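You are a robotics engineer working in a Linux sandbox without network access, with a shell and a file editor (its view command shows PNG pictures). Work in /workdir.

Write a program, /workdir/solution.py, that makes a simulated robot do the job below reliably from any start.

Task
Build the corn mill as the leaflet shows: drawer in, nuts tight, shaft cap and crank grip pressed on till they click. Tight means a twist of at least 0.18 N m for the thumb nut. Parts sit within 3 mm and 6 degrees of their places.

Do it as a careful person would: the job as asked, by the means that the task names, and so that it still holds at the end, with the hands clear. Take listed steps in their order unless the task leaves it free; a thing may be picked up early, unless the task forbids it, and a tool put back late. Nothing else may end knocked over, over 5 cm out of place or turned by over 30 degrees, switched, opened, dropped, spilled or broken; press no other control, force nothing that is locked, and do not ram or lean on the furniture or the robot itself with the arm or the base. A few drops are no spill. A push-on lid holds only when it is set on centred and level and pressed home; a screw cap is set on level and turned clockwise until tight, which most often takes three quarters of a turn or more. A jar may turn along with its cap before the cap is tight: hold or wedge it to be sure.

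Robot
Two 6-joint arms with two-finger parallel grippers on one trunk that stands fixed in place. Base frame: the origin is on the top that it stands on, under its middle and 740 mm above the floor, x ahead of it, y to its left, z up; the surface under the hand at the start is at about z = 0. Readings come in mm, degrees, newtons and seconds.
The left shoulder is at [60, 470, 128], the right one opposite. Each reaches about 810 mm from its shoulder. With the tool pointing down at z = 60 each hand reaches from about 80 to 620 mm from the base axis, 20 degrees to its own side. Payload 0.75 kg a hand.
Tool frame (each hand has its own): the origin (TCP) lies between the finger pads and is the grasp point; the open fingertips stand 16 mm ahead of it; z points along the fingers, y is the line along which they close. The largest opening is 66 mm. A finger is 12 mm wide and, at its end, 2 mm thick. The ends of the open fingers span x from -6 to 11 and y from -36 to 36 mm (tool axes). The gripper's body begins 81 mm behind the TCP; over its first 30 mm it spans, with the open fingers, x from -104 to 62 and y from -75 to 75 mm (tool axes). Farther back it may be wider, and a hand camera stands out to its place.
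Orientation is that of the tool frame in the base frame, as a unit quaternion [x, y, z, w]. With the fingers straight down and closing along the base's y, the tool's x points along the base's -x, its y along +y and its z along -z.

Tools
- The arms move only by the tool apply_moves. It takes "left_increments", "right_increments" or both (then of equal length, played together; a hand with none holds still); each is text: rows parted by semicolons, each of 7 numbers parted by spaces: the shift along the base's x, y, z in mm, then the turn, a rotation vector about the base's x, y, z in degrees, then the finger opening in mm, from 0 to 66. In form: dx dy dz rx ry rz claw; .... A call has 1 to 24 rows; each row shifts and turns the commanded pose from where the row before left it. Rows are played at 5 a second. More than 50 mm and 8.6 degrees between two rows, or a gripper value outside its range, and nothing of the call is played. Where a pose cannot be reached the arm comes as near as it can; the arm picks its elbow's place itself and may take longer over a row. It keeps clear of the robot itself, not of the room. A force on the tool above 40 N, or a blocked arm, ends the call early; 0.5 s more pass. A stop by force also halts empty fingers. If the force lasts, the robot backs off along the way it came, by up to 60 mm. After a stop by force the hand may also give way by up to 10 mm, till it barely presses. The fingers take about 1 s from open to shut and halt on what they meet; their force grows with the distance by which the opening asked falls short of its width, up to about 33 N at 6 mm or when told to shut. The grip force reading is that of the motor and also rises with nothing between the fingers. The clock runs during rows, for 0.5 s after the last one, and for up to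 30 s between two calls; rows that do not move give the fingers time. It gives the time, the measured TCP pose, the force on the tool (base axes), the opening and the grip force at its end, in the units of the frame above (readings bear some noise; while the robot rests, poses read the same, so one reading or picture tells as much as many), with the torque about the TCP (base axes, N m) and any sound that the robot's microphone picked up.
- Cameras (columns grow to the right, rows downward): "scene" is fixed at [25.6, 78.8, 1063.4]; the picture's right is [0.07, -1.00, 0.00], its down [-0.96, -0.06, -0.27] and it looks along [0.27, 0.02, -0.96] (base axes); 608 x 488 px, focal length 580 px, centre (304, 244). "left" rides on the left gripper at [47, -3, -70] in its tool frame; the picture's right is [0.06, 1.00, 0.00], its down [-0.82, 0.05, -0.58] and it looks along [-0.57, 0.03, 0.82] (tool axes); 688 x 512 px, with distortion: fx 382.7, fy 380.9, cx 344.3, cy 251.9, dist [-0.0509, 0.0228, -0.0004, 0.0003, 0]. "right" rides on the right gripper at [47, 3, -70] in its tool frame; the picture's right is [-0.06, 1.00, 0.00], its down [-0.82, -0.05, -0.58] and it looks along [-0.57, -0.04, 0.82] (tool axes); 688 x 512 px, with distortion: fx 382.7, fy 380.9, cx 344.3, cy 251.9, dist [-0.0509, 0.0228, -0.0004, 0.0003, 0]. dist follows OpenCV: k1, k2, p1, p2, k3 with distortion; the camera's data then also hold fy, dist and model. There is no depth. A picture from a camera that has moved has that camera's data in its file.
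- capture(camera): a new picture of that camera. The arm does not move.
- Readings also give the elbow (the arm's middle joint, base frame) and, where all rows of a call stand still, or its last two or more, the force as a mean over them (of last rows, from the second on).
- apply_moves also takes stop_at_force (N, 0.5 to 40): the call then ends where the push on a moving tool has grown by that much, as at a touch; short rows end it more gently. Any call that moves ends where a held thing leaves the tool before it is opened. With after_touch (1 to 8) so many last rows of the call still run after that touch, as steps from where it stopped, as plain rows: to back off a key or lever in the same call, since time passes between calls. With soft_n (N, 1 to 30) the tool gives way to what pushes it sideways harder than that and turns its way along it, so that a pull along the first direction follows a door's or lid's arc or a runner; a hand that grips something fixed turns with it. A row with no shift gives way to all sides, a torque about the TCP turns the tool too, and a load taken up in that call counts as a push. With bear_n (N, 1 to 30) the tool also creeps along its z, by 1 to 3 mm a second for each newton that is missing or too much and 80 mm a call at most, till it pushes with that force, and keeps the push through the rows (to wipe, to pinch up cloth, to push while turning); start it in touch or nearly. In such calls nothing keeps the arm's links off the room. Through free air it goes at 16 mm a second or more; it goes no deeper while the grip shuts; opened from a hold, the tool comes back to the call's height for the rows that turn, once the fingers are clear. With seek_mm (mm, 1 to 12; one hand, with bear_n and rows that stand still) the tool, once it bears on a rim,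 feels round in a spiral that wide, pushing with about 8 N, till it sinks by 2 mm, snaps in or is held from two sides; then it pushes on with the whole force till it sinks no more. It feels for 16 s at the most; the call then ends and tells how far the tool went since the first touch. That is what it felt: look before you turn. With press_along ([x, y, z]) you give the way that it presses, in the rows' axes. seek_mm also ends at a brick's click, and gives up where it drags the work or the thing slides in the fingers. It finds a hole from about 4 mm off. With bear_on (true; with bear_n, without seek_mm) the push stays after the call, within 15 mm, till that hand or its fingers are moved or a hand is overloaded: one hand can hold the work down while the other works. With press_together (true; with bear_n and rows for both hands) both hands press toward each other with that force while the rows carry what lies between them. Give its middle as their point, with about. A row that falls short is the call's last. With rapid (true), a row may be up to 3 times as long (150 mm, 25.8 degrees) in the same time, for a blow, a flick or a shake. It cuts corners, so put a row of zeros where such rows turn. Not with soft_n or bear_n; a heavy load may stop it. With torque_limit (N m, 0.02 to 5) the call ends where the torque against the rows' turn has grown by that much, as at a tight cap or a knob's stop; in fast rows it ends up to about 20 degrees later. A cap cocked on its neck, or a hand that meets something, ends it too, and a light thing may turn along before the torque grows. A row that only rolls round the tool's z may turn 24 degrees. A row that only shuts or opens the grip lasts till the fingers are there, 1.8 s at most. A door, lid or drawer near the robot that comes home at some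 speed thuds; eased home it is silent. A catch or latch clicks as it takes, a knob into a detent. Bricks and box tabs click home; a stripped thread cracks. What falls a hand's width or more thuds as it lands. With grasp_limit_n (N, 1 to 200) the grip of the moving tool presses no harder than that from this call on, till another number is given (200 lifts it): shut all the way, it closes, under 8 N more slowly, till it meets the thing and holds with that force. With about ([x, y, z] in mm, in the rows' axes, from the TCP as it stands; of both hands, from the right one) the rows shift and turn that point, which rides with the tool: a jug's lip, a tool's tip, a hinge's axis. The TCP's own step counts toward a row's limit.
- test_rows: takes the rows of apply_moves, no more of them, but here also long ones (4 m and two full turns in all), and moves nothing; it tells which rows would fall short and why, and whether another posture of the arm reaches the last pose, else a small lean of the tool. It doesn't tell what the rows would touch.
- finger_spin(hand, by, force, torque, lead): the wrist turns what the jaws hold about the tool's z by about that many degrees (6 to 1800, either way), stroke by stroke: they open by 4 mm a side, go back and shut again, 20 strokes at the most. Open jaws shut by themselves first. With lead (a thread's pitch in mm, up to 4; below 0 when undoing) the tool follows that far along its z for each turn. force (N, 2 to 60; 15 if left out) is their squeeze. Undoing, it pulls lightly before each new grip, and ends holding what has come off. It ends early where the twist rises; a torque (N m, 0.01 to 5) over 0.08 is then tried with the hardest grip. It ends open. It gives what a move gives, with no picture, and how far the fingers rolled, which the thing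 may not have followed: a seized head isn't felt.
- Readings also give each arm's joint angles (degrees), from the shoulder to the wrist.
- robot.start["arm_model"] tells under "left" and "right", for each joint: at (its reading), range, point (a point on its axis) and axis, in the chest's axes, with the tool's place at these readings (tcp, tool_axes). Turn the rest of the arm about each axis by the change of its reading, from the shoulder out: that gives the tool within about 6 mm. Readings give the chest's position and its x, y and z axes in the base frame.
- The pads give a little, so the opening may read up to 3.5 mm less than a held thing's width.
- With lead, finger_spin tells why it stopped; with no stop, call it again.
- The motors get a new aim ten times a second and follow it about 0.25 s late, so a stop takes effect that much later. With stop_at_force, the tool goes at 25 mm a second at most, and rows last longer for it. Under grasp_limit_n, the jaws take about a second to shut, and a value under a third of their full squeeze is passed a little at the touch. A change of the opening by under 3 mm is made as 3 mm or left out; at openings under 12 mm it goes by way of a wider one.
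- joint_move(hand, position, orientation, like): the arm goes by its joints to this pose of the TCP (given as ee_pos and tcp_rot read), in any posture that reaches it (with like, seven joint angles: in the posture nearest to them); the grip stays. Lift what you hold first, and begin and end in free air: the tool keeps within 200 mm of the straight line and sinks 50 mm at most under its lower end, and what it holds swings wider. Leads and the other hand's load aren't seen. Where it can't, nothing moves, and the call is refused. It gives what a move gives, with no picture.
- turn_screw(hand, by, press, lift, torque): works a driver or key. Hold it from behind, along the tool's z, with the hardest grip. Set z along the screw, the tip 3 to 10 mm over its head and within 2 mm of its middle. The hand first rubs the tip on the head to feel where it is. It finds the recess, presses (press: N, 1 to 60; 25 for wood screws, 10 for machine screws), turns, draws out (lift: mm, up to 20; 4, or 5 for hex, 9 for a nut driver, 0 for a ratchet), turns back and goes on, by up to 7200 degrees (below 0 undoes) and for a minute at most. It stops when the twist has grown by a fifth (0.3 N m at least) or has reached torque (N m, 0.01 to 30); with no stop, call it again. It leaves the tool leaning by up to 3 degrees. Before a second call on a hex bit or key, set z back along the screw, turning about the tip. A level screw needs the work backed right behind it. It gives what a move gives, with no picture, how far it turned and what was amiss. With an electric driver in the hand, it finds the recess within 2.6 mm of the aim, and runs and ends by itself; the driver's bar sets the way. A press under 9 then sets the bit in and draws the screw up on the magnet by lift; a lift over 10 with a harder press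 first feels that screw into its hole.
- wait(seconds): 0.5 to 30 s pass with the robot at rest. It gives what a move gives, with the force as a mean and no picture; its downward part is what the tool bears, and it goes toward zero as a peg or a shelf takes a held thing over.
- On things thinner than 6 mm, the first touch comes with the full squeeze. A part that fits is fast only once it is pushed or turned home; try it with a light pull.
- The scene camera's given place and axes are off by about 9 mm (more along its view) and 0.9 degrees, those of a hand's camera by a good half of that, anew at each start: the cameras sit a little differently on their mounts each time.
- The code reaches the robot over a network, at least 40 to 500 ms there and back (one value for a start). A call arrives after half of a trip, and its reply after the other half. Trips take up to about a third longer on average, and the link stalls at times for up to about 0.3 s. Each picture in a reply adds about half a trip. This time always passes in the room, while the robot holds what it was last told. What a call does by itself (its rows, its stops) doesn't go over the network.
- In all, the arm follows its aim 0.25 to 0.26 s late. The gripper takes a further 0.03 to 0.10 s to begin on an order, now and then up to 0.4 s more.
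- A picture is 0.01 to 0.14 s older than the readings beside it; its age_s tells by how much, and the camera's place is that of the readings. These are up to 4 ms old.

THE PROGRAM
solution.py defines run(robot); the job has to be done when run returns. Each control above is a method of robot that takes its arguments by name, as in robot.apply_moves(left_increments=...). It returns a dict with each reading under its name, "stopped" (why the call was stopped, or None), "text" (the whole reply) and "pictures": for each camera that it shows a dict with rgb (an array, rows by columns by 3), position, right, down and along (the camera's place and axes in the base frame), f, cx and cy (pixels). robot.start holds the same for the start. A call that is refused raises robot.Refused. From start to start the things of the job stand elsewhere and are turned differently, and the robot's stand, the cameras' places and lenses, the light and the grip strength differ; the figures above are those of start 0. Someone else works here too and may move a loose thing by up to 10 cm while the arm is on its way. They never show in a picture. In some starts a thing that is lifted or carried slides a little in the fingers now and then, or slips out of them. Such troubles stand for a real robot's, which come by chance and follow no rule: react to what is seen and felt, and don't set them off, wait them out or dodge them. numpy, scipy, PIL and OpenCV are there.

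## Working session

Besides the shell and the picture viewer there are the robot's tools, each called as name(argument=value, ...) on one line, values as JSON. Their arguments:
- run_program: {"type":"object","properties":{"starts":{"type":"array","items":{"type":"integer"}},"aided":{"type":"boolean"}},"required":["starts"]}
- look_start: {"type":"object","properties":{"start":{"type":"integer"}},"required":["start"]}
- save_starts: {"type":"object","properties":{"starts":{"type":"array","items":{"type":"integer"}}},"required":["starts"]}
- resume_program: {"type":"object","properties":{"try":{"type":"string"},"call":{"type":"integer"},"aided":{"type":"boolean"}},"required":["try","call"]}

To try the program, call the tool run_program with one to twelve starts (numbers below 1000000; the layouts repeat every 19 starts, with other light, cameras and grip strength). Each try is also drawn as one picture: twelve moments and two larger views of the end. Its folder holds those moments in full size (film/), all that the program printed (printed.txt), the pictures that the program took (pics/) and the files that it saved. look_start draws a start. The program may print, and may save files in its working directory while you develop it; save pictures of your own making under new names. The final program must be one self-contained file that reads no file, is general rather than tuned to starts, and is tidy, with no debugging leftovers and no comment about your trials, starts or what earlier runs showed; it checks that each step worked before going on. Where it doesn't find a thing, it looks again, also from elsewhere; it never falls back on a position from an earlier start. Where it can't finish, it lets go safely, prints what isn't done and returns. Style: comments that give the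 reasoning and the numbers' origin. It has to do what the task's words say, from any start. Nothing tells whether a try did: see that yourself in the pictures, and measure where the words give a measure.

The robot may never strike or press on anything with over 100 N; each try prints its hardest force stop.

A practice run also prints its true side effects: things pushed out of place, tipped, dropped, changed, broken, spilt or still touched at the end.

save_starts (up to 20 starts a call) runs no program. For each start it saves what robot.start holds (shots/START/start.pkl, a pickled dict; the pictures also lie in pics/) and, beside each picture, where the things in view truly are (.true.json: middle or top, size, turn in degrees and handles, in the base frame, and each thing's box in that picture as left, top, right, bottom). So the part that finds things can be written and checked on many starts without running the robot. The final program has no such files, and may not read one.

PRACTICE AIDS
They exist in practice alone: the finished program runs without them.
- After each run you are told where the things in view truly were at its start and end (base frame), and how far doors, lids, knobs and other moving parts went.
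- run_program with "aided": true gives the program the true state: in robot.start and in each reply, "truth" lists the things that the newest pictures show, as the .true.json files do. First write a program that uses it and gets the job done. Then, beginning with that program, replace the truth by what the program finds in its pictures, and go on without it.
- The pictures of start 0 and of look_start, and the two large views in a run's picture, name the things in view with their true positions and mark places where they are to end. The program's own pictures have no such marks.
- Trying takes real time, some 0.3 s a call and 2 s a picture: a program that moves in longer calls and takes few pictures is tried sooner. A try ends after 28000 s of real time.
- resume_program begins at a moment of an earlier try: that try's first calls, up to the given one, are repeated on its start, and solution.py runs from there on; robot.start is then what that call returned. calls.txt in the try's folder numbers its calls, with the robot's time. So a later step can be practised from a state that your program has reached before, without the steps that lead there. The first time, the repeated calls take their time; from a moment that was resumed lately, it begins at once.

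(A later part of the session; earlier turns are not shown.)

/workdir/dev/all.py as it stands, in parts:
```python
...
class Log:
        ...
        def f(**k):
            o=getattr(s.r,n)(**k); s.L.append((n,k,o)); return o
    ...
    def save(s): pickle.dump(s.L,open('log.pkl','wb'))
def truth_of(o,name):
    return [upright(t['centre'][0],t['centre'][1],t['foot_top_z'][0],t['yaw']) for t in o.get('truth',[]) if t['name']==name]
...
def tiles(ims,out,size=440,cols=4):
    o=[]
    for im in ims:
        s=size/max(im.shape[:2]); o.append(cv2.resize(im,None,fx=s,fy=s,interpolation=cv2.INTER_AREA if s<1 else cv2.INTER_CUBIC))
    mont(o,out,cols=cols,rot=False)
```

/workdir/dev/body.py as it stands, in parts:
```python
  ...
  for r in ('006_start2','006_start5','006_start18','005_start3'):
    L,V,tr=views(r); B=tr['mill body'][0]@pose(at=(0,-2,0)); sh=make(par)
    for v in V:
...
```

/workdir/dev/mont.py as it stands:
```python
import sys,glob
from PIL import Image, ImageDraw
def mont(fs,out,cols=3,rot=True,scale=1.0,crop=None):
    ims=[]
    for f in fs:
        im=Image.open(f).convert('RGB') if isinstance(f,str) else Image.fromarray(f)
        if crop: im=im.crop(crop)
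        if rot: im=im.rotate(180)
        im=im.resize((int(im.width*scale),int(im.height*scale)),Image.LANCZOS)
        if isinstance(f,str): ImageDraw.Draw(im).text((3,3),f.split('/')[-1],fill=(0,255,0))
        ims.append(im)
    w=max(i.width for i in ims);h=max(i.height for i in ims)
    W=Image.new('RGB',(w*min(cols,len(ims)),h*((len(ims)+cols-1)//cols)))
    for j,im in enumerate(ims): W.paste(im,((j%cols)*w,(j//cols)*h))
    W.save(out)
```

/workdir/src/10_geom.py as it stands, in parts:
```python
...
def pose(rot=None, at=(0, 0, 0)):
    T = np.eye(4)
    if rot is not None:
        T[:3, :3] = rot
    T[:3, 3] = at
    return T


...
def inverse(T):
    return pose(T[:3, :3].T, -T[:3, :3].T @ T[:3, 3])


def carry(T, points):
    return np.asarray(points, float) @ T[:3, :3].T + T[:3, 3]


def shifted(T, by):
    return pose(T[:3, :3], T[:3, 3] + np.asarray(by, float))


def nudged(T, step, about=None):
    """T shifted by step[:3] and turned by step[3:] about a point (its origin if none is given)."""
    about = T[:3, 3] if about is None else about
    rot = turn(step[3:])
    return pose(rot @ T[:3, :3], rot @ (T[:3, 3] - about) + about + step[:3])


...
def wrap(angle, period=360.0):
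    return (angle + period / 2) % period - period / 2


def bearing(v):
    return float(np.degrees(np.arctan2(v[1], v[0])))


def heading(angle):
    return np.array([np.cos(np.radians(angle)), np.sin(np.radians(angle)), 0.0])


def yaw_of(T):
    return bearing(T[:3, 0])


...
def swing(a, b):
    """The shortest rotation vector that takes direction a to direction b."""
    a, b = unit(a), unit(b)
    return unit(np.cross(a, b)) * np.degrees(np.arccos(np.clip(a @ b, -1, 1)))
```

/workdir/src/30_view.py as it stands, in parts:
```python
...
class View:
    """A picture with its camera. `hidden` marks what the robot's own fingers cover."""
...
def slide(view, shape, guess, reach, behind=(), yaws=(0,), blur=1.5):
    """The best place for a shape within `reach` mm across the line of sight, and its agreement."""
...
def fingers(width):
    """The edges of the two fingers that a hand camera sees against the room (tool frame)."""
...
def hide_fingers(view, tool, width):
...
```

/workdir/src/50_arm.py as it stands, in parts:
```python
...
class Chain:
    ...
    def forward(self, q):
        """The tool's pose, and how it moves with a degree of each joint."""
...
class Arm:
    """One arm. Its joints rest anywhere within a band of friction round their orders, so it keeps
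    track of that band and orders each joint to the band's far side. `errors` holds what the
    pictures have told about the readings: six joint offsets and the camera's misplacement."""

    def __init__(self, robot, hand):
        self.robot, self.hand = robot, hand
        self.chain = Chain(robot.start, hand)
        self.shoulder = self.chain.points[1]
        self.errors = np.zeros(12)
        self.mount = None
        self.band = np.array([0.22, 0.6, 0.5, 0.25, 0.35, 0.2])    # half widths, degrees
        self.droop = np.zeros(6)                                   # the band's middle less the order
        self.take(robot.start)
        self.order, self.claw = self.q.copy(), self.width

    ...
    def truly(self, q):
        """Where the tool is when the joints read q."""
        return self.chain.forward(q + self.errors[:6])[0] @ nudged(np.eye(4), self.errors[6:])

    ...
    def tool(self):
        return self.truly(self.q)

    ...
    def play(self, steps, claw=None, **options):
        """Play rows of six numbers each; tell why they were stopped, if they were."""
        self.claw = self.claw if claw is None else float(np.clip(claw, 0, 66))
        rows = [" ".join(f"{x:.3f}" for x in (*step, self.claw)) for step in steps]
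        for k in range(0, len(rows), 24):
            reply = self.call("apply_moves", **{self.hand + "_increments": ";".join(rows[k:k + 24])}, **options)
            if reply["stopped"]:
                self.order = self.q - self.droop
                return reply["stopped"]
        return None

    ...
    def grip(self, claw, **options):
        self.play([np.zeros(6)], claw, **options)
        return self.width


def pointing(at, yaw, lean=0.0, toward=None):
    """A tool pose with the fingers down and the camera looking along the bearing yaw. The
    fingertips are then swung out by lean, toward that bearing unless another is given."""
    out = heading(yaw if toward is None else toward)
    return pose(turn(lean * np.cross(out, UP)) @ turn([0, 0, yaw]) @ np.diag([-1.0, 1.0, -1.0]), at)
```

```bash
cd /workdir; python3 /tmp/kfit.py 2>&1 | tail -27
```

```text
off 006_start2 rms [0.71 0.51 0.43 0.14 0.22 0.11]
   L [-1.66 -0.38  0.19  3.46  0.57 -2.56  0.86 -0.15 -0.4   0.   -0.    0.    0.   -0.    0.   -0.    0.   -0.  ] 
   R [ 0.39 -0.16  0.54 -0.45 -1.18  5.04  0.72  0.09 -0.23 -0.    0.    0.    0.    0.   -0.    0.   -0.    0.  ] [ 0.43  0.04  0.04  0.01 -0.01  0.6 ]
off 006_start5 rms [0.52 0.39 0.76 0.09 0.19 0.08]
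   L [ 0.8  -0.05  0.28 -1.74 -0.52  0.59  0.44 -0.19 -0.52  0.   -0.   -0.    0.   -0.    0.   -0.    0.   -0.  ] 
   R [ 1.79  0.25 -0.26 -5.62  0.4   1.02  0.09  0.53 -0.01 -0.    0.    0.    0.   -0.    0.    0.    0.   -0.  ] [-0.4  -0.35 -0.41 -0.   -0.01  0.05]
off 006_start18 rms [0.71 0.44 0.49 0.13 0.16 0.1 ]
   L [-0.61  0.15 -0.15  0.14  0.94  0.39  0.46 -0.39 -0.41  0.    0.   -0.    0.   -0.    0.    0.    0.    0.  ] 
   R [ 0.64  0.02  0.71 -0.27 -2.18  1.24  0.75 -0.16  0.2   0.   -0.    0.    0.    0.    0.   -0.    0.   -0.  ] [-0.04  0.78 -0.25  0.    0.    0.35]
tool 006_start2 rms [3.91 4.11 2.36 1.68 1.85 0.4 ]
tool 006_start5 rms [2.28 3.2  3.83 1.27 1.31 0.99]
tool 006_start18 rms [1.51 1.28 0.82 0.55 0.47 0.15]
off+tool 006_start2 rms [0.3  0.31 0.35 0.07 0.09 0.06]
off+tool 006_start5 rms [0.37 0.4  0.62 0.12 0.11 0.08]
off+tool 006_start18 rms [0.48 0.38 0.46 0.12 0.1  0.06]
off+tool+sag 006_start2 rms [0.27 0.26 0.35 0.07 0.09 0.06]
   L [-1.56 -0.38 -0.5   3.39  0.58 -0.93  1.31  0.6  -0.95  0.3  -0.12  1.66  0.    0.02  0.19 -0.04 -0.25 -0.25] 
   R [ 0.43 -0.46  0.4  -0.52 -1.04  1.84  1.15  0.09 -0.59 -0.12 -0.22  3.27  0.    0.06 -0.01  0.52  0.4   0.17] [ 0.14 -0.16  0.1   0.   -0.    0.55]
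off+tool+sag 006_start5 rms [0.53 0.47 0.54 0.12 0.12 0.08]
   L [ 0.77  0.19 -0.91 -1.79 -0.47  0.18  1.12  0.11 -1.72  0.07 -0.11 -0.32  0.   -0.01  0.3  -0.31 -0.28 -0.33] 
   R [ 1.75  0.92 -1.55 -5.68  0.7   0.35  0.09  0.57 -0.79 -0.16  0.27  0.62  0.   -0.05  0.2  -0.1  -0.39 -0.29] [-0.06 -0.09 -0.03 -0.    0.    0.  ]
off+tool+sag 006_start18 rms [0.47 0.37 0.39 0.11 0.11 0.06]
   L [-0.46  0.42 -1.04  0.01  0.92  0.18  0.69 -0.06 -1.    0.22 -0.01 -0.33  0.   -0.03  0.23 -0.25 -0.03 -0.04] 
   R [ 0.47 -0.21  0.16 -0.04 -2.09  0.41  1.42  0.79  0.3   0.39 -0.04  0.72  0.    0.03  0.14 -0.21 -0.29 -0.22] [-0.06  0.25 -0.06 -0.    0.    0.39]
off+toolrot+sag 006_start2 rms [0.35 0.35 0.42 0.09 0.1  0.07]
off+toolrot+sag 006_start5 rms [0.5  0.48 0.49 0.12 0.12 0.08]
off+toolrot+sag 006_start18 rms [0.57 0.32 0.37 0.1  0.13 0.07]
```

```bash
cd /workdir; ls src dev; cat > src/60_survey.py <<'E'


# ------------------------------------------------------------------------------------ calibration

# How far the readings may be off: the six joints (degrees), then the camera's place on the hand.
ERROR_DOUBT = np.array([1.5, 0.8, 1.0, 4.0, 2.0, 3.5, 1.5, 1.0, 1.5, 0.5, 0.5, 0.6])
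# What is left of a hand's pose error once those are known (play and flex), mm and degrees.
LEFT_OVER = np.array([0.4, 0.4, 0.4, 0.1, 0.1, 0.1])


def lever(arm):
    """How a step of a rigid thing at one point shows at another, `arm` away."""
    M = np.eye(6)
    M[:3, 3:] = -np.radians(np.cross(np.eye(3), arm))
    return M


class Mark:
    """A thing that stands still on a level top, at a known height, and serves as a landmark."""

    def __init__(self, place, height=0.0):
        self.place, self.height = place, height


class Survey:
    """Finds the arms' reading errors together with the landmarks' places: a landmark has to come
    out level, on the table and at one place from wherever either hand sees it."""

    def __init__(self, arms):
        self.arms, self.marks, self.sightings = list(arms), [], []
        self.doubt = np.diag(np.tile(ERROR_DOUBT, 2) ** 2)

    def slope(self, arm, q, point):
        """How something seen at a point moves with that arm's errors."""
        T, joints = arm.chain.forward(q + arm.errors[:6])
        return lever(point - T[:3, 3]) @ np.c_[joints, np.kron(np.eye(2), T[:3, :3])]

    def unsure(self, arm, point):
        """The covariance of the pose that this arm's camera would now give for a thing at point."""
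        k = 12 * self.arms.index(arm)
        slope, move = self.slope(arm, arm.q, point), lever(point - arm.tool[:3, 3])
        return slope @ self.doubt[k:k + 12, k:k + 12] @ slope.T + move @ np.diag(LEFT_OVER ** 2) @ move.T

    def add(self, view, mark, found):
        if mark not in self.marks:
            self.marks.append(mark)
        move = lever(found.place[:3, 3] - view.tool[:3, 3])
        weight = np.linalg.inv(np.linalg.inv(found.known + 1e-6 * np.eye(6)) + move @ np.diag(LEFT_OVER ** 2) @ move.T)
        self.sightings.append((view.arm, view.q, inverse(view.tool) @ found.place, weight, mark))
        for _ in range(3):
            self.improve()

    def improve(self):
        size = 24 + 6 * len(self.marks)
        prior = np.r_[np.tile(ERROR_DOUBT, 2), np.tile([300, 300, 0.3, 0.08, 0.08, 300], len(self.marks))] ** -2.0
        now = np.concatenate([a.errors for a in self.arms] + [
            np.r_[0, 0, m.place[2, 3] - m.height, swing(UP, m.place[:3, 2])] for m in self.marks])
        normal, pull = np.diag(prior), prior * now
        for arm, q, relative, weight, mark in self.sightings:
            seen = arm.truly(q) @ relative
            miss, slope = gap(seen, mark.place), np.zeros((6, size))
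            a, m = 12 * self.arms.index(arm), 24 + 6 * self.marks.index(mark)
            slope[:, a:a + 12], slope[:, m:m + 6] = self.slope(arm, q, seen[:3, 3]), -np.eye(6)
            # A sighting that fits much worse than it should counts for less.
            weight = weight / max(1.0, np.sqrt(miss @ weight @ miss) / 4)
            normal += slope.T @ weight @ slope
            pull += slope.T @ weight @ miss
        self.doubt = np.linalg.inv(normal)
        step = -self.doubt @ pull
        for k, arm in enumerate(self.arms):
            arm.errors = arm.errors + step[12 * k:12 * k + 12]
        for k, mark in enumerate(self.marks):
            mark.place = nudged(mark.place, step[24 + 6 * k:30 + 6 * k])


def snap(arm):
    """A picture from a hand's camera, placed by that arm's corrected pose."""
    picture = arm.robot.capture(camera=arm.hand)["pictures"][arm.hand]
    if arm.mount is None:
        arm.mount = find_mount(arm, picture)
    view = View(picture, arm.tool @ arm.mount)
    view.arm, view.q, view.tool = arm, arm.q, arm.tool
    hide_fingers(view, view.tool, arm.width)
    return view


def find_mount(arm, picture):
    """The camera's place on the hand, from where it sees the fingers. It is given least well
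    along its view, so that depth is searched."""
    given = inverse(arm.read) @ View(picture).place
    view, shape = View(picture, given), fingers(arm.width)
    tries = [slide(view, shape, pose(at=given[:3, 2] * depth), 12, blur=2) for depth in range(-18, 19, 4)]
    found = fit([view], shape, np.eye(4), [6, 6, 6, 0.3, 0.3, 0.3], start=max(tries, key=lambda t: t[1])[0])
    return inverse(found.place) @ given


def lock_on(view, shape, core, guess, doubt, reach, good=0.7):
    """Fit a big shape whose pose is known only roughly: first its core is slid over the picture,
    under a few leans, since the camera itself may lean by some degrees more than is read."""
    best = Fit(guess)
    for lean in ((0, 0), (4, 0), (-4, 0), (0, 4), (0, -4)):
        leaned = nudged(guess, np.r_[0, 0, 0, lean, 0], guess[:3, 3] + DECK * UP)
        start = slide(view, core, leaned, reach, yaws=(-6, 0, 6), blur=2)[0]
        found = fit([view], shape, guess, doubt, start=start, reaches=(12, 10, 8, 5, 3, 2), spacing=7)
        best = max(best, found, key=lambda f: f.share)
        if best.share > good:
            break
    return fit([view], shape, guess, doubt, start=best.place, reaches=(3, 2))
E
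cat > solution.py <<'E'
exec(open('/workdir/dev/all.py').read())
def rep(a,t,G=None):
    e=gap(a.tool,G) if G is not None else ''
    print(t,a.reply['time_s'],a.tool[:3,3],e,'F',a.force,'w',a.width,'droop',a.droop)
def run(robot):
    robot=Log(robot)
    try: main(robot)
    finally: robot.save()
def main(robot):
    L,R=Arm(robot,'left'),Arm(robot,'right'); S=Survey([L,R])
    B=truth_of(robot.start,'mill body')[0]@pose(at=(0,-3,0)); m=Mark(B)
    R.move(pointing((250,-400,280),30))
    out=bearing(B[:3,3]-L.shoulder)
    for d,yaw,z,lean in [(150,out,270,0),(120,out+50,260,0),(120,out-50,260,0),(170,out,230,15)]:
        L.move(pointing(m.place[:3,3]-d*heading(yaw)+z*UP,yaw,lean))
        v=snap(L); f=lock_on(v,BODY,DECK_SHAPE,m.place,[30,30,30,6,6,6],45)
        print(round(f.share,2),f.count,gap(f.place,m.place))
        if f.share>.6: S.add(v,m,f)
    print(L.errors,gap(m.place,B))
    yaw=out+wrap(yaw_of(m.place)+35-out,180)
    G=pointing(carry(m.place,(0,0,210)),yaw)
    L.move(G,claw=24)
    for i in range(3): L.move(G); rep(L,'over',G)
    G=pointing(carry(m.place,(0,0,106)),yaw)
    print(L.move(shifted(G,(0,0,15)),10)); rep(L,'near',G)
    for i in range(3): L.move(G); rep(L,'at',G)
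    snap(L)
    L.grip(0); rep(L,'grip',G)
    for z in (4,8,12,16,22,30,40):
        print(L.move(shifted(G,(0,0,z)),10)); rep(L,'lift',G)
    o=robot.capture(camera='scene'); print([ (t['centre'],t['tilt'],t['yaw']) for t in o['truth'] if t['name']=='mill body']); snap(L)
    G2=pointing((170,60,146),yaw-40)
    print(L.move(G2,15)); rep(L,'there',G2); L.move(G2);rep(L,'there',G2)
    o=robot.capture(camera='scene'); print([ (t['centre'],t['tilt'],t['yaw']) for t in o['truth'] if t['name']=='mill body']); snap(L)
    G2[2,3]=106
    print(L.move(G2,8)); rep(L,'down',G2)
    L.grip(30); L.move(shifted(G2,(0,0,110)),15); snap(L)
E
```

```text
dev:
__pycache__
all.py
body.py
body2.py
h.py
kfit.py
kin.py
lib.py
mont.py
parts.py

src:
10_geom.py
20_solids.py
30_view.py
40_parts.py
50_arm.py
```

run_program(starts=[2], aided=true)

```text
start 2: the program crashed; ended at 0 s after 1 calls; force stops 0; side effects: none; picture: runs/007_start2/film.png
truly, at the start (base frame, mm): mill body middle [351.0, 132.0, 92.0], turned -78.0 degrees; meal drawer middle [427.0, 425.0, 29.0], turned -91.0 degrees; burr spring middle [260.0, -130.0, 11.0], turned -90.0 degrees; burr shaft middle [470.0, -130.0, 67.0], turned -90.0 degrees; ring burr middle [470.0, -192.0, 24.0], turned -90.0 degrees; hopper middle [252.0, 459.0, 36.0], turned 158.0 degrees; brass pillar middle [345.0, -65.0, 43.0], turned -90.0 degrees; brass pillar middle [405.0, -65.0, 43.0], turned -90.0 degrees; mill bridge middle [415.0, 315.0, 10.0], turned -91.0 degrees; shaft collar middle [470.0, -65.0, 15.0], turned -90.0 degrees; crank middle [363.0, -196.0, 16.0], turned -90.0 degrees; thumb nut middle [325.0, -130.0, 12.0], turned -90.0 degrees; thumb nut middle [390.0, -130.0, 12.0],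 turned -90.0 degrees; crank grip middle [270.0, -65.0, 23.0], turned -90.0 degrees; shaft cap middle [271.0, 328.0, 13.0], turned -91.0 degrees; mill burr tray middle [370.0, -130.0, 10.0], turned -90.0 degrees
truly, at the end (base frame, mm): mill body middle [351.0, 132.0, 92.0], turned -78.0 degrees; meal drawer middle [427.0, 425.0, 29.0], turned -91.0 degrees; burr spring middle [260.0, -130.0, 11.0], turned -90.0 degrees; burr shaft middle [470.0, -130.0, 67.0], turned -90.0 degrees; ring burr middle [470.0, -192.0, 24.0], turned -90.0 degrees; hopper middle [252.0, 459.0, 36.0], turned 158.0 degrees; brass pillar middle [345.0, -65.0, 43.0], turned -90.0 degrees; brass pillar middle [405.0, -65.0, 43.0], turned -90.0 degrees; mill bridge middle [415.0, 315.0, 10.0], turned -91.0 degrees; shaft collar middle [470.0, -65.0, 15.0], turned -90.0 degrees; crank middle [363.0, -196.0, 16.0], turned -90.0 degrees; thumb nut middle [325.0, -130.0, 12.0], turned -90.0 degrees; thumb nut middle [390.0, -130.0, 12.0], turned -90.0 degrees; crank grip middle [270.0, -65.0, 23.0], turned -90.0 degrees; shaft cap middle [271.0, 328.0, 13.0], turned -91.0 degrees; mill burr tray middle [370.0, -130.0, 10.0], turned -90.0 degrees
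Traceback (most recent call last):
  File "solution.py", line 7, in run
    try: main(robot)
         ~~~~^^^^^^^
  File "solution.py", line 12, in main
    R.move(pointing((250,-400,280),30))
    ~~~~~~^^^^^^^^^^^^^^^^^^^^^^^^^^^^^
  File "/workdir/src/50_arm.py", line 130, in move
    return self.steer(q, pace, **options)
           ~~~~~~~~~~^^^^^^^^^^^^^^^^^^^^
  File "/workdir/src/50_arm.py", line 119, in steer
    stopped = self.play([gap(b, a) for a, b in zip(poses, poses[1:])] + [np.zeros(6)], **options)
  File "/workdir/src/50_arm.py", line 100, in play
    reply = self.call("apply_moves", **{self.hand + "_increments": ";".join(rows[k:k + 24])}, **options)
  File "/workdir/src/50_arm.py", line 93, in call
    return self.take(getattr(self.robot, name)(**arguments))
                     ~~~~~~~~~~~~~~~~~~~~~~~~~^^^^^^^^^^^^^
  File "<string>", line 12, in f
Refused: 66.1 is not a number from 0 to 66
```

```bash
cd /workdir; sed -i 's/self.order, self.claw = self.q.copy(), self.width/self.order, self.claw = self.q.copy(), min(self.width, 66.0)/' src/50_arm.py
```

```text
(no output)
```

run_program(starts=[2], aided=true)

```text
start 2: the program ran to its end; ended at 57 s after 36 calls; force stops 0; side effects: none; picture: runs/008_start2/film.png
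truly, at the start (base frame, mm): mill body middle [351.0, 132.0, 92.0], turned -78.0 degrees; meal drawer middle [427.0, 425.0, 29.0], turned -91.0 degrees; burr spring middle [260.0, -130.0, 11.0], turned -90.0 degrees; burr shaft middle [470.0, -130.0, 67.0], turned -90.0 degrees; ring burr middle [470.0, -192.0, 24.0], turned -90.0 degrees; hopper middle [252.0, 459.0, 36.0], turned 158.0 degrees; brass pillar middle [345.0, -65.0, 43.0], turned -90.0 degrees; brass pillar middle [405.0, -65.0, 43.0], turned -90.0 degrees; mill bridge middle [415.0, 315.0, 10.0], turned -91.0 degrees; shaft collar middle [470.0, -65.0, 15.0], turned -90.0 degrees; crank middle [363.0, -196.0, 16.0], turned -90.0 degrees; thumb nut middle [325.0, -130.0, 12.0], turned -90.0 degrees; thumb nut middle [390.0, -130.0, 12.0], turned -90.0 degrees; crank grip middle [270.0, -65.0, 23.0], turned -90.0 degrees; shaft cap middle [271.0, 328.0, 13.0], turned -91.0 degrees; mill burr tray middle [370.0, -130.0, 10.0], turned -90.0 degrees
truly, at the end (base frame, mm): mill body middle [350.0, 132.0, 92.0], turned -78.0 degrees; meal drawer middle [427.0, 425.0, 29.0], turned -91.0 degrees; burr spring middle [260.0, -130.0, 11.0], turned -90.0 degrees; burr shaft middle [470.0, -130.0, 67.0], turned -90.0 degrees; ring burr middle [470.0, -192.0, 24.0], turned -90.0 degrees; hopper middle [252.0, 459.0, 36.0], turned 158.0 degrees; brass pillar middle [345.0, -65.0, 43.0], turned -90.0 degrees; brass pillar middle [405.0, -65.0, 43.0], turned -90.0 degrees; mill bridge middle [415.0, 315.0, 10.0], turned -91.0 degrees; shaft collar middle [470.0, -65.0, 15.0], turned -90.0 degrees; crank middle [363.0, -196.0, 16.0], turned -90.0 degrees; thumb nut middle [325.0, -130.0, 12.0], turned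 -90.0 degrees; thumb nut middle [390.0, -130.0, 12.0], turned -90.0 degrees; crank grip middle [270.0, -65.0, 23.0], turned -90.0 degrees; shaft cap middle [271.0, 328.0, 13.0], turned -91.0 degrees; dishcloth middle [322.0, -471.0, 18.0], its own corners [[313.0, -383.0, 3.0], [255.0, -506.0, 1.0], [365.0, -566.0, 1.0], [408.0, -357.0, 1.0]], 29% lying open
droop [-0.38  0.54 -0.18  0.79  0.1  -0.13]
over 24.3 [338.35 122.88 212.11] [-0.88  0.07  2.11 -0.18  0.04 -0.41] F [-7.3  9.  -4.4] w 24.4 droop [-0.38  0.34 -0.29  0.93  0.29 -0.51]
None
near 28.2 [338.5  126.11 119.48] [-0.76  3.28 13.48  0.42  0.02  0.5 ] F [0.8 0.7 4.1] w 24.4 droop [-0.38  0.07  0.43  0.68  0.19 -0.03]
at 29.2 [337.8  121.33 106.74] [-1.45 -1.5   0.74 -0.23 -0.12 -0.55] F [ 1.  -0.6  5. ] w 24.4 droop [-0.14 -0.09  0.53  0.73 -0.   -0.36]
at 30.2 [340.31 124.21 107.86] [1.06 1.38 1.86 0.18 0.22 0.04] F [-6.6  8.1 -2.6] w 24.4 droop [-0.39 -0.09  0.15  0.8   0.65 -0.58]
at 31.2 [338.71 121.84 104.21] [-0.54 -1.   -1.79  0.02 -0.18 -0.08] F [ 1.2 -0.5  3.8] w 24.4 droop [-0.18 -0.09  0.33  0.64  0.25 -0.41]
grip 32.6 [339.72 122.82 104.  ] [ 0.47 -0.02 -2.01  0.1  -0.21  0.05] F [0.3 0.3 5.3] w 7.6 droop [-0.18 -0.09  0.33  0.64  0.25 -0.41]
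None
lift 34.1 [337.51 124.14 104.61] [-1.75  1.3  -1.39  0.38  0.64 -0.31] F [ -7.    7.8 -18.3] w 7.6 droop [-0.23  0.26  0.86  0.9   0.07 -0.84]
None
lift 35.3 [336.43 124.65 107.27] [-2.82  1.82  1.27  1.03  0.78 -0.19] F [ -4.6   6.5 -22.5] w 7.8 droop [-0.07  0.86  1.29  0.86  0.33 -0.86]
None
lift 36.5 [336.82 124.72 109.79] [-2.43  1.88  3.79  1.    0.88  0.23] F [ -5.3   3.5 -25.4] w 7.6 droop [-0.01  1.58  1.81  0.97  0.42 -0.86]
None
lift 37.7 [339.67 122.71 116.52] [ 0.42 -0.13 10.52  0.82  0.37  0.06] F [ -1.2   0.  -27.2] w 7.6 droop [ 0.06  2.49  1.51  0.73  0.69 -0.68]
stopped in row 3 (left hand): the held thing left the tool; the commanded pose is now the measured one
lift 39.4 [345.96 117.83 154.23] [ 6.71 -5.01 48.23 -3.4  -2.3   0.17] F [-3.5  5.2 -3. ] w 0.0 droop [ 0.06  2.49  1.51  0.73  0.69 -0.68]
None
lift 41.2 [339.29 123.15 132.91] [ 0.04  0.32 26.91  0.29  0.15  0.37] F [0.4 1.  2.6] w 0.0 droop [ 0.06  2.78  1.67  0.67  0.56 -0.29]
None
lift 43.0 [338.31 121.52 147.27] [-0.95 -1.32 41.27  0.02  0.36 -0.55] F [ 1.1 -0.8 -5.5] w 0.0 droop [ 0.06  2.99  1.1   0.94  1.15 -0.8 ]
[([350.0, 132.0, 92.0], 0, -78.0)]
None
there 48.0 [167.7   59.68 144.23] [-2.3  -0.32 -1.77 -0.05 -1.39 -0.08] F [ 0.1  3.1 -4.5] w 0.0 droop [ 1.    2.76  1.8  -0.43  0.31  0.35]
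there 49.0 [171.65  59.17 147.22] [ 1.65 -0.83  1.22  0.06  0.03  0.14] F [-2.8 10.7 -3.2] w 0.0 droop [ 0.81  2.99  1.23 -0.41  0.72  0.29]
[([350.0, 132.0, 92.0], 0, -78.0)]
None
down 52.0 [169.36  56.68 105.58] [-0.64 -3.32 -0.42 -0.36  0.04  0.42] F [ 1.6 -1.2  4.1] w 0.0 droop [ 0.95  3.35  0.77 -0.41  0.48  0.81]
```

```bash
cd /workdir; head -9 runs/008_start2/printed.txt; python3 - <<'E'
import pickle,numpy as np
L=pickle.load(open('runs/008_start2/log.pkl','rb'))
for i,(n,k,o) in enumerate(L):
    if 'truth' in o and o['truth']:
        print(i,n,[(t['centre'],t['yaw'],t['tilt']) for t in o['truth'] if t['name']=='mill body'])
E
```

```text
0.88 327 [20.95 12.45 -0.1   2.26 -2.76  2.04]
0.93 315 [-6.15 -0.25 -0.98 -0.27  0.05 -0.02]
0.92 328 [ 0.51  1.02 -0.03  0.13 -0.15 -0.01]
0.91 374 [-0.05 -0.22 -0.33 -0.08  0.06 -0.08]
[ 0.01 -0.23  0.11  3.39  0.59 -2.37  0.11  0.02 -0.12  0.18 -0.19  0.07] [-8.79 -8.51  0.    0.01 -0.01 -0.88]
over 22.3 [339.06 121.28 208.94] [-0.18 -1.53 -1.06  0.1   0.29 -0.56] F [ 1.3 -2.2 -5.2] w 24.4 droop [-0.42  0.82 -0.71  1.04  0.47 -0.65]
over 23.3 [339.15 123.88 209.43] [-0.08  1.06 -0.57  0.07 -0.27  0.49] F [ 7.5 -9.1  1.7] w 24.4 droop [-0.38  0.54 -0.18  0.79  0.1  -0.13]
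over 24.3 [338.35 122.88 212.11] [-0.88  0.07  2.11 -0.18  0.04 -0.41] F [-7.3  9.  -4.4] w 24.4 droop [-0.38  0.34 -0.29  0.93  0.29 -0.51]
None
0 start [([351.0, 132.0, 92.0], -78.0, 0)]
1 apply_moves [([351.0, 132.0, 92.0], -78.0, 0)]
2 apply_moves [([351.0, 132.0, 92.0], -78.0, 0)]
3 capture [([351.0, 132.0, 92.0], -78.0, 0)]
4 apply_moves [([351.0, 132.0, 92.0], -78.0, 0)]
5 capture [([351.0, 132.0, 92.0], -78.0, 0)]
6 apply_moves [([351.0, 132.0, 92.0], -78.0, 0)]
7 capture [([351.0, 132.0, 92.0], -78.0, 0)]
8 apply_moves [([351.0, 132.0, 92.0], -78.0, 0)]
9 capture [([351.0, 132.0, 92.0], -78.0, 0)]
10 apply_moves [([351.0, 132.0, 92.0], -78.0, 0)]
11 apply_moves [([351.0, 132.0, 92.0], -78.0, 0)]
12 apply_moves [([351.0, 132.0, 92.0], -78.0, 0)]
13 apply_moves [([351.0, 132.0, 92.0], -78.0, 0)]
14 apply_moves [([351.0, 132.0, 92.0], -78.0, 0)]
15 apply_moves [([351.0, 132.0, 92.0], -78.0, 0)]
16 apply_moves [([351.0, 132.0, 92.0], -78.0, 0)]
17 apply_moves [([351.0, 132.0, 92.0], -78.0, 0)]
18 capture [([351.0, 132.0, 92.0], -78.0, 0)]
19 apply_moves [([351.0, 132.0, 92.0], -78.0, 0)]
20 apply_moves [([349.0, 133.0, 92.0], -79.0, 0)]
21 apply_moves [([348.0, 134.0, 92.0], -79.0, 0)]
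22 apply_moves [([349.0, 134.0, 92.0], -79.0, 0)]
23 apply_moves [([351.0, 133.0, 93.0], -79.0, 1)]
24 apply_moves [([350.0, 132.0, 92.0], -78.0, 0)]
25 apply_moves [([350.0, 132.0, 92.0], -78.0, 0)]
26 apply_moves [([350.0, 132.0, 92.0], -78.0, 0)]
27 capture [([350.0, 132.0, 92.0], -78.0, 0)]
28 capture [([350.0, 132.0, 92.0], -78.0, 0)]
29 apply_moves [([350.0, 132.0, 92.0], -78.0, 0)]
30 apply_moves [([350.0, 132.0, 92.0], -78.0, 0)]
31 capture [([350.0, 132.0, 92.0], -78.0, 0)]
32 capture [([350.0, 132.0, 92.0], -78.0, 0)]
33 apply_moves [([350.0, 132.0, 92.0], -78.0, 0)]
34 apply_moves [([350.0, 132.0, 92.0], -78.0, 0)]
35 apply_moves [([350.0, 132.0, 92.0], -78.0, 0)]
36 capture [([350.0, 132.0, 92.0], -78.0, 0)]
```

View /workdir/runs/008_start2/film.png

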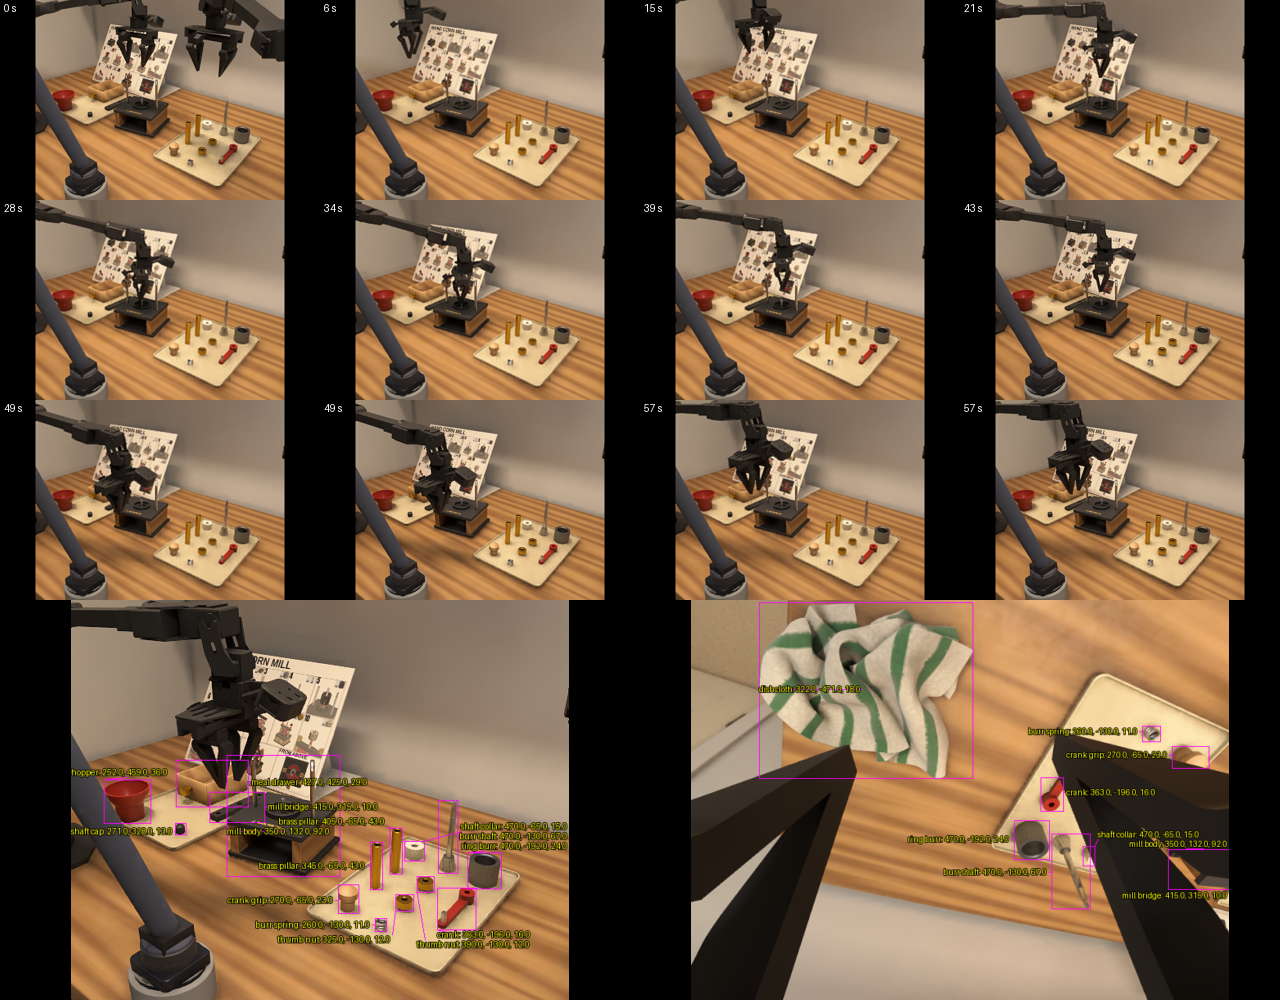

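```bash
cd /workdir
sed -i 's/self.order = self.q - self.droop$/self.order = self.q.copy()/' src/50_arm.py
cat > solution.py <<'E'
exec(open('/workdir/dev/all.py').read())
def rep(a,t,G=None):
    tr=[(t['centre'],t['yaw'],t['tilt']) for t in a.reply['truth'] if t['name']=='mill body']
    print(t,gap(a.tool,G),'F',a.force,a.reply[a.hand+'_wrist_torque'],'w',a.width,tr)
def run(robot):
    robot=Log(robot)
    try: main(robot)
    finally: robot.save()
def jrows(a,qs):
    P=[a.chain.forward(q)[0] for q in [a.order]+list(qs)]; a.order=np.array(qs[-1])
    return a.play([gap(b,c) for c,b in zip(P,P[1:])])
def main(robot):
    L,R=Arm(robot,'left'),Arm(robot,'right'); S=Survey([L,R])
    B=truth_of(robot.start,'mill body')[0]@pose(at=(0,-3,0)); m=Mark(B)
    R.move(pointing((150,0,210),80)); D={}
    o=R.order.copy(); D['sweep']=[]
    for x in np.r_[np.arange(0,1.51,.15),np.arange(1.35,-1.51,-.15),np.arange(-1.35,1.51,.15)]:
        jrows(R,[o+x*np.array([.5,1,1,1,1,.5])]); D['sweep'].append((R.order-o,R.q-R.order))
    rng=np.random.default_rng(0); A=np.array([.35,.9,.9,.6,.6,.4])
    for name,seq in dict(a=[(-1)**k*(1.5-1.5*k/10) for k in range(11)],b=[(-1)**(k//2)*(1.2-1.2*(k//2)/6) for k in range(14)],c=[(-1)**k*(2.5-2.5*k/16) for k in range(17)]).items():
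        D[name]=[]
        for i in range(7):
            jrows(R,[o+rng.choice([-1.5,1.5],6)*A]*2); t=o+rng.normal(0,.2,6)
            jrows(R,[t+s*A for s in seq]); D[name].append(R.q-R.order)
    pickle.dump(D,open('D.pkl','wb'))
    R.move(pointing((250,-400,280),30))
    out=bearing(B[:3,3]-L.shoulder)
    for d,yaw,z,lean in [(150,out,270,0),(120,out+50,260,0),(120,out-50,260,0),(170,out,230,15)]:
        L.move(pointing(m.place[:3,3]-d*heading(yaw)+z*UP,yaw,lean))
        v=snap(L); f=lock_on(v,BODY,DECK_SHAPE,m.place,[30,30,30,6,6,6],45)
        if f.share>.6: S.add(v,m,f)
    yaw=out+wrap(yaw_of(m.place)+35-out,180)
    G=pointing(carry(m.place,(0,0,210)),yaw)
    L.move(G,claw=66); L.move(G)
    G=pointing(carry(m.place,(0,0,92.5)),yaw)
    for z in (30,12,6,2,0): print(L.move(shifted(G,(0,0,z)),10),end=' ')
    rep(L,'at',G); snap(L)
    L.grip(0); rep(L,'grip',G)
    for a in (3,6,10,15,20):
        G2=nudged(G,np.r_[0,0,0,0,0,-a]); print(L.move(G2,10,learn=False),end=' '); rep(L,'turn',G2)
    for d in (8,16,30,60):
        G3=shifted(G2,(-d,0,0)); print(L.move(G3,10,learn=False),end=' '); rep(L,'pull',G3)
    L.order=L.order; L.grip(66); L.move(shifted(L.tool,(0,0,110)),15); snap(L)
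E
```

```text
(no output)
```

run_program(starts=[2,18], aided=true)

```text
start 2: the program crashed; ended at 106 s after 82 calls; force stops 0; side effects: none; picture: runs/009_start2/film.png
truly, at the start (base frame, mm): mill body middle [351.0, 132.0, 92.0], turned -78.0 degrees; meal drawer middle [427.0, 425.0, 29.0], turned -91.0 degrees; burr spring middle [260.0, -130.0, 11.0], turned -90.0 degrees; burr shaft middle [470.0, -130.0, 67.0], turned -90.0 degrees; ring burr middle [470.0, -192.0, 24.0], turned -90.0 degrees; hopper middle [252.0, 459.0, 36.0], turned 158.0 degrees; brass pillar middle [345.0, -65.0, 43.0], turned -90.0 degrees; brass pillar middle [405.0, -65.0, 43.0], turned -90.0 degrees; mill bridge middle [415.0, 315.0, 10.0], turned -91.0 degrees; shaft collar middle [470.0, -65.0, 15.0], turned -90.0 degrees; crank middle [363.0, -196.0, 16.0], turned -90.0 degrees; thumb nut middle [325.0, -130.0, 12.0], turned -90.0 degrees; thumb nut middle [390.0, -130.0, 12.0], turned -90.0 degrees; crank grip middle [270.0, -65.0, 23.0], turned -90.0 degrees; shaft cap middle [271.0, 328.0, 13.0], turned -91.0 degrees; mill burr tray middle [370.0, -130.0, 10.0], turned -90.0 degrees
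truly, at the end (base frame, mm): mill body middle [351.0, 132.0, 92.0], turned -78.0 degrees; meal drawer middle [427.0, 425.0, 29.0], turned -91.0 degrees; burr spring middle [260.0, -130.0, 11.0], turned -90.0 degrees; burr shaft middle [470.0, -130.0, 67.0], turned -90.0 degrees; ring burr middle [470.0, -192.0, 24.0], turned -90.0 degrees; hopper middle [252.0, 459.0, 36.0], turned 158.0 degrees; brass pillar middle [345.0, -65.0, 43.0], turned -90.0 degrees; brass pillar middle [405.0, -65.0, 43.0], turned -90.0 degrees; mill bridge middle [415.0, 315.0, 10.0], turned -91.0 degrees; shaft collar middle [470.0, -65.0, 15.0], turned -90.0 degrees; crank middle [363.0, -196.0, 16.0], turned -90.0 degrees; thumb nut middle [325.0, -130.0, 12.0], turned -90.0 degrees; thumb nut middle [390.0, -130.0, 12.0], turned -90.0 degrees; crank grip middle [270.0, -65.0, 23.0], turned -90.0 degrees; shaft cap middle [271.0, 328.0, 13.0], turned -91.0 degrees; mill burr tray middle [370.0, -130.0, 10.0], turned -90.0 degrees
Traceback (most recent call last):
  File "solution.py", line 7, in run
    try: main(robot)
         ~~~~^^^^^^^
  File "solution.py", line 24, in main
    jrows(R,[t+s*A for s in seq]); D[name].append(R.q-R.order)
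    ~~~~~^^^^^^^^^^^^^^^^^^^^^^^^
  File "solution.py", line 11, in jrows
    return a.play([gap(b,c) for c,b in zip(P,P[1:])])
           ~~~~~~^^^^^^^^^^^^^^^^^^^^^^^^^^^^^^^^^^^^
  File "/workdir/src/50_arm.py", line 100, in play
    reply = self.call("apply_moves", **{self.hand + "_increments": ";".join(rows[k:k + 24])}, **options)
  File "/workdir/src/50_arm.py", line 93, in call
    return self.take(getattr(self.robot, name)(**arguments))
                     ~~~~~~~~~~~~~~~~~~~~~~~~~^^^^^^^^^^^^^
  File "<string>", line 12, in f
Refused: row 2 steps farther than a row can; nothing moved

start 18: the program crashed; ended at 107 s after 82 calls; force stops 0; side effects: none; picture: runs/009_start18/film.png
truly, at the start (base frame, mm): mill body middle [337.0, 127.0, 92.0], turned -178.0 degrees; meal drawer middle [423.0, 423.0, 29.0], turned -88.0 degrees; burr spring middle [260.0, -130.0, 11.0], turned -90.0 degrees; burr shaft middle [470.0, -130.0, 67.0], turned -90.0 degrees; ring burr middle [470.0, -192.0, 24.0], turned -90.0 degrees; hopper middle [253.0, 448.0, 36.0], turned 73.0 degrees; brass pillar middle [345.0, -65.0, 43.0], turned -90.0 degrees; brass pillar middle [405.0, -65.0, 43.0], turned -90.0 degrees; mill bridge middle [417.0, 312.0, 10.0], turned -88.0 degrees; shaft collar middle [470.0, -65.0, 15.0], turned -90.0 degrees; crank middle [363.0, -196.0, 16.0], turned -90.0 degrees; thumb nut middle [325.0, -130.0, 12.0], turned -90.0 degrees; thumb nut middle [390.0, -130.0, 12.0], turned -90.0 degrees; crank grip middle [270.0, -65.0, 23.0], turned -90.0 degrees; shaft cap middle [272.0, 318.0, 13.0], turned -88.0 degrees; mill burr tray middle [370.0, -130.0, 10.0], turned -90.0 degrees
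truly, at the end (base frame, mm): mill body middle [337.0, 127.0, 92.0], turned -178.0 degrees; meal drawer middle [423.0, 423.0, 29.0], turned -88.0 degrees; burr spring middle [260.0, -130.0, 11.0], turned -90.0 degrees; burr shaft middle [470.0, -130.0, 67.0], turned -90.0 degrees; ring burr middle [470.0, -192.0, 24.0], turned -90.0 degrees; hopper middle [253.0, 448.0, 36.0], turned 73.0 degrees; brass pillar middle [345.0, -65.0, 43.0], turned -90.0 degrees; brass pillar middle [405.0, -65.0, 43.0], turned -90.0 degrees; mill bridge middle [417.0, 312.0, 10.0], turned -88.0 degrees; shaft collar middle [470.0, -65.0, 15.0], turned -90.0 degrees; crank middle [363.0, -196.0, 16.0], turned -90.0 degrees; thumb nut middle [390.0, -130.0, 12.0], turned -90.0 degrees; crank grip middle [270.0, -65.0, 23.0], turned -90.0 degrees; shaft cap middle [272.0, 318.0, 13.0], turned -88.0 degrees; mill burr tray middle [370.0, -130.0, 10.0], turned -90.0 degrees; mill drawer tray middle [365.0, 381.0, 6.0], turned -88.0 degrees
Traceback (most recent call last):
  File "solution.py", line 7, in run
    try: main(robot)
         ~~~~^^^^^^^
  File "solution.py", line 24, in main
    jrows(R,[t+s*A for s in seq]); D[name].append(R.q-R.order)
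    ~~~~~^^^^^^^^^^^^^^^^^^^^^^^^
  File "solution.py", line 11, in jrows
    return a.play([gap(b,c) for c,b in zip(P,P[1:])])
           ~~~~~~^^^^^^^^^^^^^^^^^^^^^^^^^^^^^^^^^^^^
  File "/workdir/src/50_arm.py", line 100, in play
    reply = self.call("apply_moves", **{self.hand + "_increments": ";".join(rows[k:k + 24])}, **options)
  File "/workdir/src/50_arm.py", line 93, in call
    return self.take(getattr(self.robot, name)(**arguments))
                     ~~~~~~~~~~~~~~~~~~~~~~~~~^^^^^^^^^^^^^
  File "<string>", line 12, in f
Refused: row 2 steps farther than a row can; nothing moved
```

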